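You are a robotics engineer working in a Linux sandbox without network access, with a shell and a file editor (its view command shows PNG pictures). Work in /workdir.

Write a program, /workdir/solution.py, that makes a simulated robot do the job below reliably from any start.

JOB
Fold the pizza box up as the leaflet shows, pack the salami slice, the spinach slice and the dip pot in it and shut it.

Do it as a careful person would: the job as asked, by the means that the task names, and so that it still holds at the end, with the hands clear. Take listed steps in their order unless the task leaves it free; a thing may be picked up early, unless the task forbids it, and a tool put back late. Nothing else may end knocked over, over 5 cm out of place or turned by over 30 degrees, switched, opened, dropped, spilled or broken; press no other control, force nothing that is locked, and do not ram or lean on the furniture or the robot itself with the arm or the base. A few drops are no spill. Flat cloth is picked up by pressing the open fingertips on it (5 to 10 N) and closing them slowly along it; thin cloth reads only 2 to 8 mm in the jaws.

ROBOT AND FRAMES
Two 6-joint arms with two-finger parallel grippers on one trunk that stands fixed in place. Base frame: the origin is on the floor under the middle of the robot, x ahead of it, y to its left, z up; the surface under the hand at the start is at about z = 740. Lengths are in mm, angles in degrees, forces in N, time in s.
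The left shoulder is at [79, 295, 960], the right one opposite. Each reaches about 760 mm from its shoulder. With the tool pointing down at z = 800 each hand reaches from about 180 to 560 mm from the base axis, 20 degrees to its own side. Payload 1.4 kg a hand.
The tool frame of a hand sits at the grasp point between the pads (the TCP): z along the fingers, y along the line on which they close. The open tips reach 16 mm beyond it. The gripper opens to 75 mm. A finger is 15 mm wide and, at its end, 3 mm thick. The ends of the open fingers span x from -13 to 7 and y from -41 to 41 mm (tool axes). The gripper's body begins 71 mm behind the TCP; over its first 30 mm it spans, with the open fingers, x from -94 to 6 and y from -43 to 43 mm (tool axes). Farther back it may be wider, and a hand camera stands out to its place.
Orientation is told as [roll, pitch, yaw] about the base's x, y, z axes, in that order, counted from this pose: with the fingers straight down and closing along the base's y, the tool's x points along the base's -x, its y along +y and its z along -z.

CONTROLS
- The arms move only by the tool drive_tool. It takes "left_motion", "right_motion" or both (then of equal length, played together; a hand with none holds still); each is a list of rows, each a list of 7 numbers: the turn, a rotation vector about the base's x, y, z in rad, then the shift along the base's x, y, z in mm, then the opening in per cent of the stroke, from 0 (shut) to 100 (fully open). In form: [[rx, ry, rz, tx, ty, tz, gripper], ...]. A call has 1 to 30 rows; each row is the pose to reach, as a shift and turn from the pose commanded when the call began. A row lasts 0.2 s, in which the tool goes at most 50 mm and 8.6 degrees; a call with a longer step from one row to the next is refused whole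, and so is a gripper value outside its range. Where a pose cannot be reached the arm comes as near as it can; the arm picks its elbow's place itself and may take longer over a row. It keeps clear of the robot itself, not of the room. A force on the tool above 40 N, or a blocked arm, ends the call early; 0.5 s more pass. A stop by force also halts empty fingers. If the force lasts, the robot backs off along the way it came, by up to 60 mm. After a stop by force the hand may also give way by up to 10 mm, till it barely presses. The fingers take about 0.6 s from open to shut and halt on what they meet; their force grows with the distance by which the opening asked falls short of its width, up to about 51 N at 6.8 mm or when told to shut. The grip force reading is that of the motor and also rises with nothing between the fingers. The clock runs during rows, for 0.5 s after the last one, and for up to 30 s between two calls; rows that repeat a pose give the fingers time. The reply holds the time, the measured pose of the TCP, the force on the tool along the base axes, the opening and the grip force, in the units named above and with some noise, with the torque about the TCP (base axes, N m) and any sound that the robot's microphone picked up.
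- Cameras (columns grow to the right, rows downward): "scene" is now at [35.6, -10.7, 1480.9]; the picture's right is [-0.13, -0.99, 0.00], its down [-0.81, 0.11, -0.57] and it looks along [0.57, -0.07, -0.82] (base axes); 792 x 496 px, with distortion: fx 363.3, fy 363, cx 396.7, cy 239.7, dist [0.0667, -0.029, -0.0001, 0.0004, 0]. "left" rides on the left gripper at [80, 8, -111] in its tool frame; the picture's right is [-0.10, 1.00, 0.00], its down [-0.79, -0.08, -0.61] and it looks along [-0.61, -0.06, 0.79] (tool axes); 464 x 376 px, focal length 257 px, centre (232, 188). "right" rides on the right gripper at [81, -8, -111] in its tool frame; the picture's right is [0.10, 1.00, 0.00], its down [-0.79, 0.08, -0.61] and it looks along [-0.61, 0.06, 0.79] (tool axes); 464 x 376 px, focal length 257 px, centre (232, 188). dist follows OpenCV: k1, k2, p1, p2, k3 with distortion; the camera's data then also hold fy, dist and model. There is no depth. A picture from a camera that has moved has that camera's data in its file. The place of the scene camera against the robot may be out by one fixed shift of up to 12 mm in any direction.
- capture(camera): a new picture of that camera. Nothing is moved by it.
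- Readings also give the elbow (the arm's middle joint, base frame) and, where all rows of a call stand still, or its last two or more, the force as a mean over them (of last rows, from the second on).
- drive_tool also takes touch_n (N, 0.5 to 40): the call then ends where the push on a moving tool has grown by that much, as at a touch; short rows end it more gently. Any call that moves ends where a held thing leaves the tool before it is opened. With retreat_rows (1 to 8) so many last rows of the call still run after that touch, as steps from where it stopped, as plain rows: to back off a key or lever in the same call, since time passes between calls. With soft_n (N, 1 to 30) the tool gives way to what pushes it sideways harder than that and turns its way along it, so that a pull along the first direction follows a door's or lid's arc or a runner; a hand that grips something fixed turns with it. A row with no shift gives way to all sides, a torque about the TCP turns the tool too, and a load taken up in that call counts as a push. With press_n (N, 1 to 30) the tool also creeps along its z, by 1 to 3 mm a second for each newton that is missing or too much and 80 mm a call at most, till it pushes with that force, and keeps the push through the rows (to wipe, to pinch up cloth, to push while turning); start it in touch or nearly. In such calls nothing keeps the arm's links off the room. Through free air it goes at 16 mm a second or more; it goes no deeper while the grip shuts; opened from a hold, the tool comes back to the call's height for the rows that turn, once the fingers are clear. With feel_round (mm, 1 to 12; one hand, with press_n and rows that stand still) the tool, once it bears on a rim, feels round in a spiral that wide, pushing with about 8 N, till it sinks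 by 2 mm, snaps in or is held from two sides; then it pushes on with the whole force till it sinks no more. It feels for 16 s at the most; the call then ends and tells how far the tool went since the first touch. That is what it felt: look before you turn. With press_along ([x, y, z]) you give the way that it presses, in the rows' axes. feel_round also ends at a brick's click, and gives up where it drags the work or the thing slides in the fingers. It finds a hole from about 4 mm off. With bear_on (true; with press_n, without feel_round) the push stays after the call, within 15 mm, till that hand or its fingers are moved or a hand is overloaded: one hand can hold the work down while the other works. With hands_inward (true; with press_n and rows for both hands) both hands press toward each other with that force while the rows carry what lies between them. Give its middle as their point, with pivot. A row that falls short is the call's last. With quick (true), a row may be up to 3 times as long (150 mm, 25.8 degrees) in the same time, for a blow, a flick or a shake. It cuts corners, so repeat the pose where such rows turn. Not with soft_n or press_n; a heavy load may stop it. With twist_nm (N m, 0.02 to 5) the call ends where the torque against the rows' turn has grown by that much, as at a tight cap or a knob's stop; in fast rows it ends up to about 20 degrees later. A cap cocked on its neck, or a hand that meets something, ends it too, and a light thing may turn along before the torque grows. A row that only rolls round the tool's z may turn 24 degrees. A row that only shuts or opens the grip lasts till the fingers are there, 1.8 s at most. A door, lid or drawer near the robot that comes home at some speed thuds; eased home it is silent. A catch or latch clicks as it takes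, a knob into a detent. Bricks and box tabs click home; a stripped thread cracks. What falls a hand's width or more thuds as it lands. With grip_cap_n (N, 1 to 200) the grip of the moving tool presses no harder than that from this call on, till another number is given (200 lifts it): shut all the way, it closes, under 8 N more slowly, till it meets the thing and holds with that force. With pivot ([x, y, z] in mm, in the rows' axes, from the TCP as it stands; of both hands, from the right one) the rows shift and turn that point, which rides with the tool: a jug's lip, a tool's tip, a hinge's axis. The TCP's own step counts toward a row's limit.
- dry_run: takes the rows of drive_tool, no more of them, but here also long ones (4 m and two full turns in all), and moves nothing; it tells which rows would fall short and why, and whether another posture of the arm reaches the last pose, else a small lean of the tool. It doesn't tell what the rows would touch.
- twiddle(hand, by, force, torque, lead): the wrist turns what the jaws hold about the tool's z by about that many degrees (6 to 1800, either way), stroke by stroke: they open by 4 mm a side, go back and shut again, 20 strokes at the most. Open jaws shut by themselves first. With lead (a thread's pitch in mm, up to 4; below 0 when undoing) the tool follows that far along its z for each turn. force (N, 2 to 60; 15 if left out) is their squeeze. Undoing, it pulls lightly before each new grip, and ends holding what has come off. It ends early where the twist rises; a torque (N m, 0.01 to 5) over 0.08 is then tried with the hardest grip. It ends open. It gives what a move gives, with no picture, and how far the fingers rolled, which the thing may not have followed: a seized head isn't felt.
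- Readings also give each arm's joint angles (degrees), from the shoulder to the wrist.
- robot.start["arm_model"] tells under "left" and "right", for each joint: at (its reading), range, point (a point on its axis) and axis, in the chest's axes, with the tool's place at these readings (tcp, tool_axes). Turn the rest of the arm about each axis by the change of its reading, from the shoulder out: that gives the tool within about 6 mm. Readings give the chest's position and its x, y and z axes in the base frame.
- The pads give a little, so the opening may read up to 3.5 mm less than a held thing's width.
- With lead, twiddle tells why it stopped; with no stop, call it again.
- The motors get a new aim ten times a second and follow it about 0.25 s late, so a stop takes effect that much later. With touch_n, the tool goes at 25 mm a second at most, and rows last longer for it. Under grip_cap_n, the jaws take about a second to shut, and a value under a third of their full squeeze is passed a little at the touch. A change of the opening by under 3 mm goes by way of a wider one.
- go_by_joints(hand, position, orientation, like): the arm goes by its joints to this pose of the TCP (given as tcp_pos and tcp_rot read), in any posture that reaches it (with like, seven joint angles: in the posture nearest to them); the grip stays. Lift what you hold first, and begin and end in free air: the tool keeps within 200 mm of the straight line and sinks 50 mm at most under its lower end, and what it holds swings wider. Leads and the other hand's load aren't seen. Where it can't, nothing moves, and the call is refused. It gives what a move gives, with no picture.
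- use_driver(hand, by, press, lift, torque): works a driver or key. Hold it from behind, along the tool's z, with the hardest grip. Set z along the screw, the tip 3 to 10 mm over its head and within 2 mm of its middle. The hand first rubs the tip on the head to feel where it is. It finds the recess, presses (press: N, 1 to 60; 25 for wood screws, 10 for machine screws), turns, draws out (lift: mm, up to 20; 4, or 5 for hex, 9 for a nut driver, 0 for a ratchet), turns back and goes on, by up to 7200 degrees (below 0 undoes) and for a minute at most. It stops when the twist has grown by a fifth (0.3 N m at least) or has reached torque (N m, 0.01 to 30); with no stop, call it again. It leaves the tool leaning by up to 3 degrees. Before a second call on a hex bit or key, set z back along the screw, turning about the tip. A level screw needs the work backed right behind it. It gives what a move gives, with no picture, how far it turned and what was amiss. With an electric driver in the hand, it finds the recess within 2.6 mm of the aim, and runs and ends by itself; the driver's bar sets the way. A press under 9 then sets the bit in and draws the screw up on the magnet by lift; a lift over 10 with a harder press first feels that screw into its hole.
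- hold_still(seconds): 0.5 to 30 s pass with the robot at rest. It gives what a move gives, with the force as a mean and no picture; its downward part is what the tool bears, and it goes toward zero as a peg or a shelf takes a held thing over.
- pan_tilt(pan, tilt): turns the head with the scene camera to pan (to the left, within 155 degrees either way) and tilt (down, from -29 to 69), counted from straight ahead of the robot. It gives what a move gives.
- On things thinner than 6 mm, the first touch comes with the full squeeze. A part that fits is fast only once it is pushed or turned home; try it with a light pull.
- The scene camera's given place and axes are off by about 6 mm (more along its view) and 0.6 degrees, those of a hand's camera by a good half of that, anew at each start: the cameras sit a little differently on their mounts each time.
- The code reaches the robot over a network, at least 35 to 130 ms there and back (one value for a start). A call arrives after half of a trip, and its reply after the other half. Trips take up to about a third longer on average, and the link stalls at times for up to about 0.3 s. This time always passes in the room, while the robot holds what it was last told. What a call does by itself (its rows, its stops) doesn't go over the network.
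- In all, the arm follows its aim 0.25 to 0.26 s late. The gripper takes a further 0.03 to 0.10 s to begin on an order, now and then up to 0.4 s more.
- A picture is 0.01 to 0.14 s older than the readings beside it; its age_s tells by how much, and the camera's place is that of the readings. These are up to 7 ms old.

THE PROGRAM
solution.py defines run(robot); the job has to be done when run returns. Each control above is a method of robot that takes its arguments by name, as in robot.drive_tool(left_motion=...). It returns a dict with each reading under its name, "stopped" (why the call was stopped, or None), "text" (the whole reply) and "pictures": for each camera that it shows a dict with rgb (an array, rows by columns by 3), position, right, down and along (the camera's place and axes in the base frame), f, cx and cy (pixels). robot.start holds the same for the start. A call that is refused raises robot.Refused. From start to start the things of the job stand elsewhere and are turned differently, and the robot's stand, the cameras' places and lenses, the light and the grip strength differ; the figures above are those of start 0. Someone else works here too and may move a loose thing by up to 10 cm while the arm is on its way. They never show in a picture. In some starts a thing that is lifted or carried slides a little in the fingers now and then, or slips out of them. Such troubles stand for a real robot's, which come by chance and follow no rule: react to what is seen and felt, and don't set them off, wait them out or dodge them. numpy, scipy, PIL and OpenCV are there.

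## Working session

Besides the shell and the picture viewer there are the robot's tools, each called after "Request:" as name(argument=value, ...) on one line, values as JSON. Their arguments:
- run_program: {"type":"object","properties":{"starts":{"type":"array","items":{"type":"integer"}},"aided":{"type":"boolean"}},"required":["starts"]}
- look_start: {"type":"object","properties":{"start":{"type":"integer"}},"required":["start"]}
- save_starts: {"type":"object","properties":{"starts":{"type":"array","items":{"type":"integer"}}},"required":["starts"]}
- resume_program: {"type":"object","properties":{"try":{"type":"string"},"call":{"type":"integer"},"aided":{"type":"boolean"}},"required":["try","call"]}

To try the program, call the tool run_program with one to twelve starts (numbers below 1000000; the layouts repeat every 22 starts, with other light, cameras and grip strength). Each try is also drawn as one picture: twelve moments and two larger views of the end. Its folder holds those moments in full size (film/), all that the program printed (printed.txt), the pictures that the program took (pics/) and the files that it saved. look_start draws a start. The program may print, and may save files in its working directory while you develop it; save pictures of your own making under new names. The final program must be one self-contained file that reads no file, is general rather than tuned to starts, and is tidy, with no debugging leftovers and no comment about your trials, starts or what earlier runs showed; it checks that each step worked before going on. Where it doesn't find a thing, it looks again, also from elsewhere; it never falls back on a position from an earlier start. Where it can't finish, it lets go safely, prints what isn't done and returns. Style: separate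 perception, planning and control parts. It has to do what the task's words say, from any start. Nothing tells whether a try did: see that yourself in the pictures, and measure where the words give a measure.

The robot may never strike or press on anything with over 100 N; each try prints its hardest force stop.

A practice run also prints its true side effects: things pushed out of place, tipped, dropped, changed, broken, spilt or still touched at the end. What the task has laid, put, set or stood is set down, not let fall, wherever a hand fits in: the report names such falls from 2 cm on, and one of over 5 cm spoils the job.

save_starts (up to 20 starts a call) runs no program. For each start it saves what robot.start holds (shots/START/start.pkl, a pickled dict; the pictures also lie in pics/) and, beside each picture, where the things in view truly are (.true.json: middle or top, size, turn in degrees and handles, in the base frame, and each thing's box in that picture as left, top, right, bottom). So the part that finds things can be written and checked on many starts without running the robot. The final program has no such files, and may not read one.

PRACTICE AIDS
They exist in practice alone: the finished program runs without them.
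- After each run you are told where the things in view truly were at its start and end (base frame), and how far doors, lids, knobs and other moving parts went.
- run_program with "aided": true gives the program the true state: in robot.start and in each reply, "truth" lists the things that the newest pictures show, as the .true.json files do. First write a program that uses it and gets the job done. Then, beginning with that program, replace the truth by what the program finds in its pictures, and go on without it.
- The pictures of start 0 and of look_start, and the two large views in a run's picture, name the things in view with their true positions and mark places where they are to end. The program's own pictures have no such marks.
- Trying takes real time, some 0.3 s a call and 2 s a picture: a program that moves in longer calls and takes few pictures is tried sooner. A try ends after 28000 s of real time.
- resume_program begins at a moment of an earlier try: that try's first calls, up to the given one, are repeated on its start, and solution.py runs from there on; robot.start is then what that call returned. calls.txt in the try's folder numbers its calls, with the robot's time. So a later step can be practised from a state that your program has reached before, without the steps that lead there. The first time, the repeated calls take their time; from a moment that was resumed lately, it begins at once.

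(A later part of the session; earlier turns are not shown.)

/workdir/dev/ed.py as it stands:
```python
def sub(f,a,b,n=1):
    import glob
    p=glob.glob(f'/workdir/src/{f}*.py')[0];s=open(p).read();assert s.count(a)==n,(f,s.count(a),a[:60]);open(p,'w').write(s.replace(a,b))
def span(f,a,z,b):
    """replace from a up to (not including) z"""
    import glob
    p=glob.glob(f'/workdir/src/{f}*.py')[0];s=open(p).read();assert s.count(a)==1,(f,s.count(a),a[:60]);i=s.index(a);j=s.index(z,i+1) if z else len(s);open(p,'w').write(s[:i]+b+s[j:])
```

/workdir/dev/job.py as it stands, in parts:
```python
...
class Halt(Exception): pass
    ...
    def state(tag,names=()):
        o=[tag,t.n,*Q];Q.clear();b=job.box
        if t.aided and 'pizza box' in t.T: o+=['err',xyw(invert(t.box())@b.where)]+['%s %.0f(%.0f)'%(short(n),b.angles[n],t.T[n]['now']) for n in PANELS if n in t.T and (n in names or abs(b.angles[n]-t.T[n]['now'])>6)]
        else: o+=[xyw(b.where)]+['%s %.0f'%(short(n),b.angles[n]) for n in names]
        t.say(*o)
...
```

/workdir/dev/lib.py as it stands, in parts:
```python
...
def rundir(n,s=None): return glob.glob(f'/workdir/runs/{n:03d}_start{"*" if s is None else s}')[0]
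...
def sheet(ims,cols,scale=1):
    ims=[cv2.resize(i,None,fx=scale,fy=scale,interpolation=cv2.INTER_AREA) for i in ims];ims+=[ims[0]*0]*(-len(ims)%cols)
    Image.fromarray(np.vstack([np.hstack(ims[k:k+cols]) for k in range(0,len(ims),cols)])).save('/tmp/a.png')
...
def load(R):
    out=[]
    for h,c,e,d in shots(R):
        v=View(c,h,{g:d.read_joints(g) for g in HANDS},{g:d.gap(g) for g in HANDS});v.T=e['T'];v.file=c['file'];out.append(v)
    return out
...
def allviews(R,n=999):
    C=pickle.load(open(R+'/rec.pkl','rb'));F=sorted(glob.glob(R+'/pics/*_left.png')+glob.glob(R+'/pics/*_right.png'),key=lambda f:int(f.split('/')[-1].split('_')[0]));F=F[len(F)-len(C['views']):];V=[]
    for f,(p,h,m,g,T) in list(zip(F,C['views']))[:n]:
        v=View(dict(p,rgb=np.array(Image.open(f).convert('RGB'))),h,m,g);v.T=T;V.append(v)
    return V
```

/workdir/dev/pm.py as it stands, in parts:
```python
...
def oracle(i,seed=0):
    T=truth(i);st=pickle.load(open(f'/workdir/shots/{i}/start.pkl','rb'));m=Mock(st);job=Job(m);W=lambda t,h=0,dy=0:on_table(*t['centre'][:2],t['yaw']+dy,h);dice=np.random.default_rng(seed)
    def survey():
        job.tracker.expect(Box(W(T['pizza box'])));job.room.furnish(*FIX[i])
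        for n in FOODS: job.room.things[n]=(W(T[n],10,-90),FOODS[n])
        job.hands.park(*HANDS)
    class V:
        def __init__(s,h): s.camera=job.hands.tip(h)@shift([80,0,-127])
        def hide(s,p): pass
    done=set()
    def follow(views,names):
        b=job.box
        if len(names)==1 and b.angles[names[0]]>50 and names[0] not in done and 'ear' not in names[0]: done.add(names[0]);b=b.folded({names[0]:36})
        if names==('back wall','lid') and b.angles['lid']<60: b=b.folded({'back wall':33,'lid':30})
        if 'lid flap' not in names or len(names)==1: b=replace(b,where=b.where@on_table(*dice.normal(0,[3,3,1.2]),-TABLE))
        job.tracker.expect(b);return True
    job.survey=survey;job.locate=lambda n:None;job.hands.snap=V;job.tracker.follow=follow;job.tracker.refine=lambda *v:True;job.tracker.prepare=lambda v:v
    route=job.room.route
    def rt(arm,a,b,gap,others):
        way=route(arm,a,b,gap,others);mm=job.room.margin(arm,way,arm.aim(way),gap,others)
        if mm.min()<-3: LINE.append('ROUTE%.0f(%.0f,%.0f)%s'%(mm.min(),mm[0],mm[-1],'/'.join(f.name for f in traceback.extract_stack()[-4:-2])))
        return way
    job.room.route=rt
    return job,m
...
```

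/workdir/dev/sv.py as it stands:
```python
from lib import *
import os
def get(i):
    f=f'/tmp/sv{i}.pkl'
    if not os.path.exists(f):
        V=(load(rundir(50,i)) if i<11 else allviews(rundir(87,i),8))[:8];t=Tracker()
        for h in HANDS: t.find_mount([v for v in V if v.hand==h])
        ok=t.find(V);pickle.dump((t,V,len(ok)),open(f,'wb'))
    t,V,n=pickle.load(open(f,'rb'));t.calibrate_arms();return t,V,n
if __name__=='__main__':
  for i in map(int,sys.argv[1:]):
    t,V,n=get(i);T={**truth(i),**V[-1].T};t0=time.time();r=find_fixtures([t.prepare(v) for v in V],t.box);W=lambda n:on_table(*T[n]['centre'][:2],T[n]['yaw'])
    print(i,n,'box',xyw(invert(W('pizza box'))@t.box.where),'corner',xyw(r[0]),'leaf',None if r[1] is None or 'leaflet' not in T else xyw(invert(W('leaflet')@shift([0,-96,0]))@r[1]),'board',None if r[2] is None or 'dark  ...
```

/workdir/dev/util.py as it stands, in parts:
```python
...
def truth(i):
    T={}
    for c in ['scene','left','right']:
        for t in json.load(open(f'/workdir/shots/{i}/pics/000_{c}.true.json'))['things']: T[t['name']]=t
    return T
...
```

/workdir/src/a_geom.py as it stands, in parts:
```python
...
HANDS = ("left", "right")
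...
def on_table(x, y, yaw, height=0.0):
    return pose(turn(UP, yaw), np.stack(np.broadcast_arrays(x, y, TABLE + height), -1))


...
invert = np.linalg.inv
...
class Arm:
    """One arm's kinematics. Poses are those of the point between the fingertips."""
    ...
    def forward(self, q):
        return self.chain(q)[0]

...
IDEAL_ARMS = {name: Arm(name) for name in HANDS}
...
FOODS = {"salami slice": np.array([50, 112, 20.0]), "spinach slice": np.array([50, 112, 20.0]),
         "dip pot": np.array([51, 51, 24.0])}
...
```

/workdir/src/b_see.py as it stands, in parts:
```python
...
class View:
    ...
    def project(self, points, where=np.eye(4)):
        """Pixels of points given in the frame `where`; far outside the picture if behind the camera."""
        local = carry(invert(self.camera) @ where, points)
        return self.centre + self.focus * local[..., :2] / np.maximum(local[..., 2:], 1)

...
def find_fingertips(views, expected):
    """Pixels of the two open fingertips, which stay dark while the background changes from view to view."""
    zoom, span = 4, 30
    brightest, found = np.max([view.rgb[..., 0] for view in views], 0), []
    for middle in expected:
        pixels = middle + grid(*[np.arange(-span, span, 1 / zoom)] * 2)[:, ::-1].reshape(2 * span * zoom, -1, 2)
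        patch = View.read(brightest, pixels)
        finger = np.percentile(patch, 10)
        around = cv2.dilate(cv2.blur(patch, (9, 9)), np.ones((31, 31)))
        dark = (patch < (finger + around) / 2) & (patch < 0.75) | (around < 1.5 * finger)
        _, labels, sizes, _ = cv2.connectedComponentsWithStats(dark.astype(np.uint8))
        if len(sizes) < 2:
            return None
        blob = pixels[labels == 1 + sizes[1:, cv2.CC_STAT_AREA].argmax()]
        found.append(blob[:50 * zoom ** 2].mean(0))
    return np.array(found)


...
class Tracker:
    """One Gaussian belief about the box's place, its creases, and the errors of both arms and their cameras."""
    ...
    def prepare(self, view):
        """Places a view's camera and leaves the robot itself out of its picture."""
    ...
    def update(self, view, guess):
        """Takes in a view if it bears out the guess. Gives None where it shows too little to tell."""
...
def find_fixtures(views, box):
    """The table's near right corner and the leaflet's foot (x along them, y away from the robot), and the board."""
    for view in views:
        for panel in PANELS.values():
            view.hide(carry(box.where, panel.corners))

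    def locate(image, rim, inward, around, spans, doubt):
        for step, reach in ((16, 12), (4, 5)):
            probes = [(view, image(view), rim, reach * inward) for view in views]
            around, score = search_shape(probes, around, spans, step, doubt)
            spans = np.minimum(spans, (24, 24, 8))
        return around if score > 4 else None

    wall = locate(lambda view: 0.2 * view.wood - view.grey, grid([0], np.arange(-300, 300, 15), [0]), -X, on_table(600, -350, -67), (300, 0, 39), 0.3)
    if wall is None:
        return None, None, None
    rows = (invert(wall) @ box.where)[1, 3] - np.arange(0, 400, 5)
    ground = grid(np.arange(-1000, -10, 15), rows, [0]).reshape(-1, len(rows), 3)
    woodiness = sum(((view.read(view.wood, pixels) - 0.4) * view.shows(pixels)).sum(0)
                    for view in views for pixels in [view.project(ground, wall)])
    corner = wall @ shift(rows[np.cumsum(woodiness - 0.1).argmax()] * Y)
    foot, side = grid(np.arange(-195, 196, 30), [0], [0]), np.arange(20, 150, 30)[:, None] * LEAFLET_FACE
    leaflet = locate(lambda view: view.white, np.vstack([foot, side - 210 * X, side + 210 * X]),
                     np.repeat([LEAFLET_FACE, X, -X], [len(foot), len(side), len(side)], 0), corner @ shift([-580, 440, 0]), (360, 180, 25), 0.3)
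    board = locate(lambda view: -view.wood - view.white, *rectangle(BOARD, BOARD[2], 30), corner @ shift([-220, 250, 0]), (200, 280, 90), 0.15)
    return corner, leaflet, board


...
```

View /tmp/a.png

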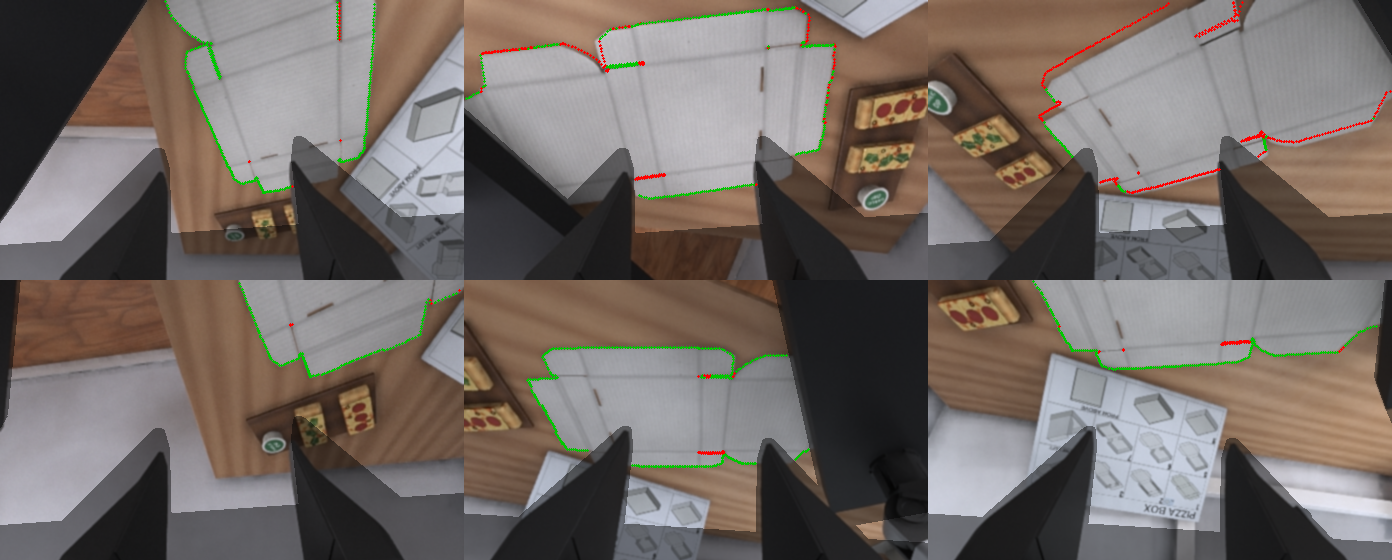

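```bash
cd /workdir/dev; cat > q.py <<'E'
from sv import *
ims=[]
for i in range(22):
    t,V,n=get(i);o=[]
    for h in HANDS:
        W=[v for v in V if v.hand==h]
        R=rundir(50 if i<11 else 87,i);v0=[v for v in (load(R) if i<11 else allviews(R,8)) if v.hand==h][0]
        v0.camera=invert(IDEAL_ARMS[h].forward(v0.motors[h]))@v0.camera;e=v0.project(Tracker.FINGERTIPS);f=find_fingertips(W,e)
        o.append((f-e).ravel().round() if f is not None else None)
        b=np.clip(np.max([v.rgb for v in W],0)*185,0,255).astype(np.uint8)
        for p in e: cv2.circle(b,tuple(p.round().astype(int).tolist()),2,(0,0,255),-1)
        if f is not None:
            for p in f: cv2.circle(b,tuple(p.round().astype(int).tolist()),1,(255,0,0),-1)
        ims.append(b[110:215,125:345])
    print(i,*o,(t.state[17:]/np.r_[Arm.ERROR_SPREADS,Arm.ERROR_SPREADS])[[12,13,14,27,28,29]].round(1))
sheet(ims,6)
E
./py q.py
```

```text
0 [-11.   0.  -8.  -0.] [-11.  -3.  -4.  -2.] [-1.1 -0.7  0.2  0.1 -0.1  0. ]
1 [-4. -5.  7. -7.] [ 2.  4. -4.  2.] [-0.6  0.   0.2  0.4  0.4 -0.3]
2 [ 1. -2.  8. -3.] [ 3. -1. -2. -2.] [-0.3 -0.1  0.2 -0.1 -0.3  0.1]
3 [-6. -2. -3. -4.] [ 0. -4. -1. -4.] [-0.7 -0.8  0.1 -0.3 -0.2 -0.2]
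4 [ -2. -10.   3. -11.] [ 1.  2. -6.  1.] [ 0.4 -0.8 -0.1 -0.2 -0.3  0.1]
5 [ 4.  7. -1.  8.] [2. 0. 1. 1.] [1.5 0.5 0.1 0.2 0.1 0.1]
6 [-0. -4.  3. -5.] [-1. -3.  5. -3.] [-0.9 -1.3  0.2 -0.1  0.  -0.1]
7 [6. 8. 5. 9.] [9. 1. 9. 0.] [ 0.1  0.2 -0.1  0.4 -0.3 -0.1]
8 [-4.  5. -2.  6.] [ 1. -3. -0. -3.] [-0.5 -0.1  0.3  0.5 -1.2  0. ]
9 [-0. -2.  5. -3.] [3. 3. 2. 2.] [-0.7  0.9 -0.3  0.3  0.1  0.1]
10 [-4.  3. -3.  4.] [6. 7. 1. 7.] [ 0.2 -0.4  0.1  0.3  0.  -0.3]
11 [ 0. -5. -5. -4.] [ 1. -0. -3. -1.] [ 0.8 -0.5  0.2  0.3 -0.1  0.2]
12 [ 2. -3.  6. -5.] [ 7. -2. 14. -2.] [-0.5  0.1  0.3 -0.2  0.2 -0.1]
13 [5. 2. 1. 2.] [ 3.  3. -6.  3.] [ 0.9 -1.5  0.2  0.7 -0.2  0.1]
14 [ 1. -2. -4. -3.] [-4.  0.  1.  1.] [-0.5 -2.1 -0.3  0.1 -0.3  0.6]
15 [-0. -6. -2. -5.] [-4. -5. -7. -5.] [ 0.6  0.  -0.4 -0.1 -0.1  0.1]
16 [ 1. -3.  2. -3.] [4. 6. 3. 6.] [0.2 0.8 0.4 0.3 0.4 0.3]
17 [-7.  5. -7.  6.] [3. 1. 3. 1.] [-0.8 -0.5  0.1  1.2  0.4  0.4]
18 [-2.  1. -6.  2.] [7. 1. 9. 2.] [ 0.5  0.5 -0.1 -0.9 -0.7  0.1]
19 [ 1. -4. -1. -4.] [ 5.  1. -0.  1.] [-0.2 -0.2 -0.8 -0.3 -0.2  0.3]
20 [ -3.   8.  -2. -30.] [-3. -1.  4.  1.] [-1.   4.5 -0.  -0.6 -0.7 -0.5]
21 [ 3. -2.  4. -2.] [ 4. -7.  5. -7.] [ 0.4 -0.4 -0.1 -0.  -0.4  0.1]
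```

View /tmp/a.png

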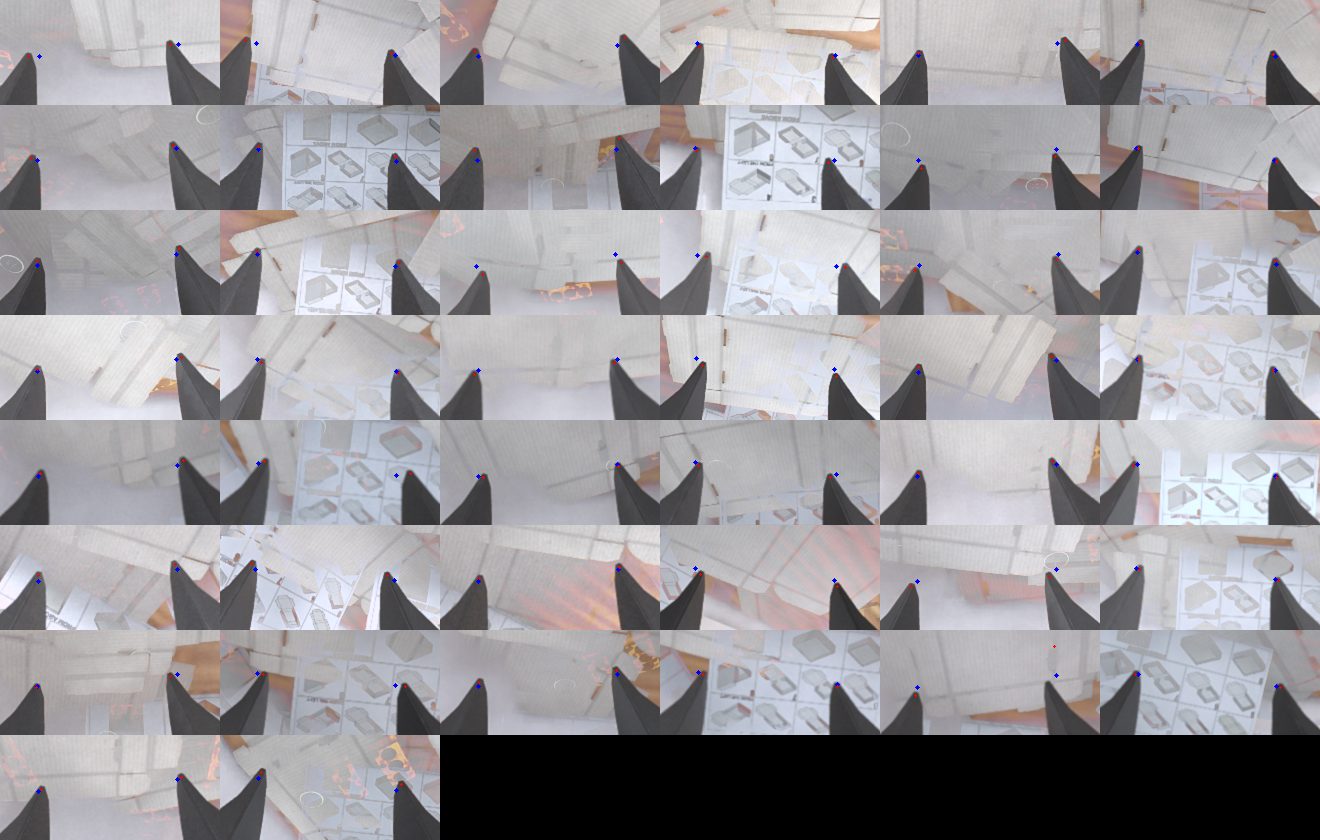

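```bash
cd /workdir/dev; python3 - <<'E'
from ed import *
sub('b','for middle in expected:','for middle in expected + [0, 8]:')
sub('b','finger = np.percentile(patch, 10)','finger = np.percentile(patch, 5)')
E
cat > q.py <<'E'
from sv import *
t,V,n=get(9);V=[t.prepare(v) for v in V];print([v.hand for v in V])
sheet([np.clip(v.rgb*185,0,255).astype(np.uint8)[:280] for v in V]+[np.repeat(np.clip(v.grey*v.free*255,0,255).astype(np.uint8)[:280,:,None],3,2) for v in V],4,.6)
E
./py q.py
```

```text
['left', 'right', 'left', 'left', 'left', 'left', 'right', 'right']
```

View /tmp/a.png

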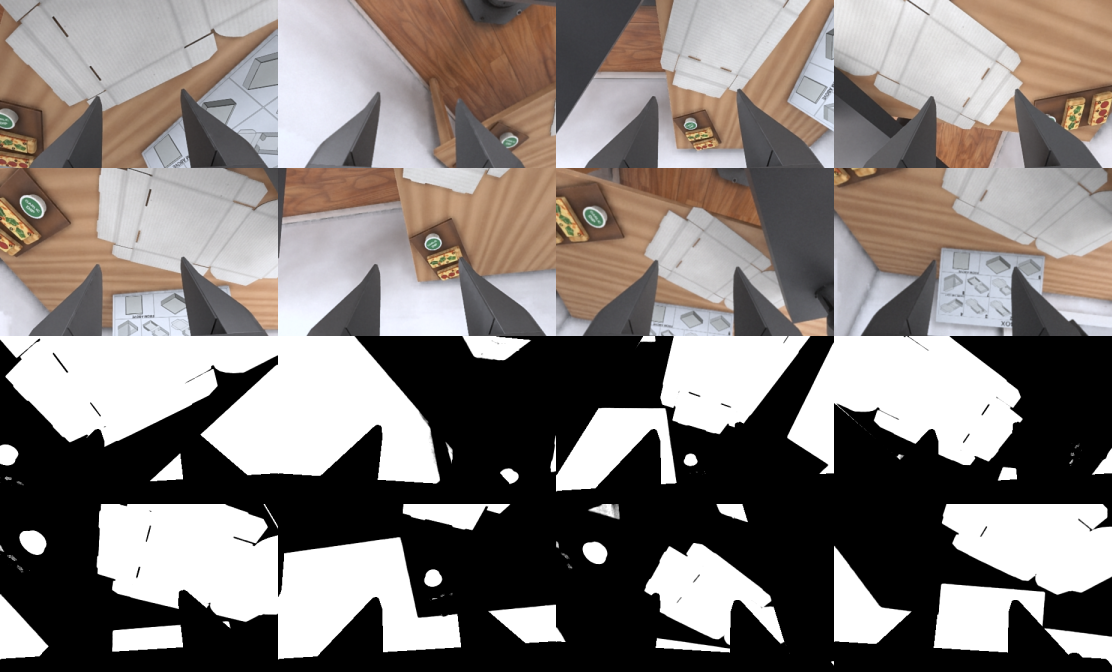

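```bash
cd /workdir/dev; python3 - <<'E'
from ed import *
sub('b','np.arange(-300, 300, 15), [0]), -X, on_table(600, -350, -67), (300, 0, 39), 0.3)','np.arange(-180, 181, 15), [0]), -X, on_table(600, -350, -67), (240, 240, 39), 0.3)')
E
sed -i 's/V=(load(rundir(50,i)) if/V=(load(rundir(50,i))[-8:] if/' sv.py; rm /tmp/sv?.pkl /tmp/sv10.pkl /tmp/sv20.pkl
(./py sv.py 15 18 16 20 0 1 2 3 4 5 > /tmp/sva.txt 2>&1 &) ; ./py sv.py 6 7 8 9 10 11 12 13 14 17 19 21 > /tmp/svb.txt 2>&1; sleep 15; cat /tmp/sva.txt /tmp/svb.txt
```

```text
15 8 box [-1.4  0.4 -0.2] corner [ 131.  -441.5  -91. ] leaf [ 6.4  0.2 -0.2] board [ -0.    9.8 179.6] 2s
18 8 box [-0.7 -1.  -0.6] corner [ 635.2 -429.1  -44.6] leaf [ 5.6  0.5 -0.6] board [-4.9  8.6  0.4] 2s
16 8 box [-0.2  2.   0.2] corner [ 241.6 -439.8  -91. ] leaf None board [-8.9 -9.1 -0.4] 2s
20 8 box [ 0.4  3.2 -0.5] corner [ 632.6 -420.8  -44.6] leaf [ 0.5 -3.4  0.8] board [ 10.8   3.5 176.4] 2s
0 7 box [ 1.7 -0.5 -0.2] corner [ 552.9 -358.2  -46.2] leaf [1.7 4.7 0.4] board [-6.4 -2.7  0.4] 2s
1 7 box [ 0.9  1.3 -0.2] corner [ 596.1 -390.9  -44.6] leaf [-1.5  3.2  0.8] board [ 1.1 -7.3  1.4] 1s
2 8 box [-0.8  0.9 -0.2] corner [ 635.8 -422.6  -44.6] leaf [1.4 2.2 0.2] board [-1.8 -8.6  3.4] 1s
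3 7 box [1.3 2.3 0.4] corner [ 600.5 -314.   -44.6] leaf [-2.2  0.6  1. ] board [ 10.1   3.  179.6] 1s
4 7 box [-1.   0.1  0.5] corner [ 565.2 -357.4  -44.6] leaf [ 3.5 -0.4  0.6] board [   0.9    7.8 -179.6] 1s
5 8 box [0.1 0.1 0.5] corner [ 636.3 -285.6  -44.6] leaf [ 1.1  1.5 -0.4] board [-4.8  8.   1.6] 1s
6 7 box [ 0.   1.2 -0.5] corner [ 631.3 -353.6  -44.6] leaf [2.7 3.2 0.2] board [-10.6  16.8  -2.4] 2s
7 8 box [ 0.8 -2.5 -0.3] corner [ 556.  -359.5  -46.2] leaf [ 8.7 -0.3 -0.4] board [ 3.  -7.8 -0.2] 2s
8 8 box [ 0.9 -0.6 -0. ] corner [ 554.6 -358.4  -46.2] leaf [5.7 2.9 0. ] board [   5.4    0.3 -179.4] 1s
9 8 box [ 1.5 -1.3 -0.7] corner [ 623.7 -362.6  -46.2] leaf [6.1 1.1 0.2] board [ -2.6   9.8 179.6] 2s
10 8 box [ 1.3 -0.1 -0.7] corner [ 597.7 -389.7  -44.6] leaf [ 4.2  2.1 -0.2] board [-0.4  0.2 -0.6] 2s
11 7 box [ 0.7  0.1 -0.1] corner [ 564.7 -354.8  -44.6] leaf [2.3 3.7 0.6] board [   7.3   -0.3 -180. ] 2s
12 7 box [-0.4 -1.4 -0.1] corner [ 623.5 -360.4  -46.2] leaf [ 6.4 -0.4 -0.4] board [   3.3    4.4 -178.6] 1s
13 8 box [ 1.8  1.4 -0. ] corner [ 632.8 -353.7  -44.6] leaf [ 1.2  3.8 -0.2] board [  8.    7.6 177.8] 2s
14 8 box [-0.2  3.8  0.4] corner [ 629.4 -354.1  -44.6] leaf [-3.6  0.2 -0.2] board None 1s
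17 8 box [0.5 0.3 0.1] corner [ 565.7 -355.5  -44.6] leaf [2.6 4.4 0.6] board [  6.8   5.6 179. ] 2s
19 8 box [-2.7  3.4 -0.3] corner [ 628.4 -422.4  -44.6] leaf [ 1.6 -4.   0.8] board [ 13.5  -0.9 179.6] 2s
21 8 box [-0.9 -1.4 -0.4] corner [ 623.8 -292.5  -46.2] leaf [ 7.5  0.4 -1.2] board [10.  -4.8 -2.2] 2s
```

```bash
cd /workdir/dev; cat > mkfix.py <<'E'
from sv import *
F={}
for i in range(22):
    t,V,n=get(i);T={**truth(i)}
    for v in (allviews(rundir(87,i)) if i>10 else V): T.update(v.T)
    F[i]=(find_fixtures([t.prepare(v) for v in V],t.box),T);print(i,[n for n in FOODS if n not in T],end=' ')
pickle.dump(F,open('fix2.pkl','wb'))
E
./py mkfix.py; sed -i 's/T=truth(i);st=/T=FIX[i][1];st=/; s/furnish(\*FIX\[i\])/furnish(*FIX[i][0])/' pm.py
(nohup ./py pm.py 1 9 11 12 14 17 18 19 > /tmp/pm0.txt 2>&1 &); (nohup ./py pm.py 20 21 10 5 7 8 0 6 > /tmp/pm1.txt 2>&1 &); ./mk
```

```text
0 [] 1 [] 2 [] 3 [] 4 [] 5 [] 6 [] 7 [] 8 [] 9 [] 10 [] 11 [] 12 [] 13 [] 14 [] 15 [] 16 [] 17 [] 18 [] 19 [] 20 [] 21 [] 
```

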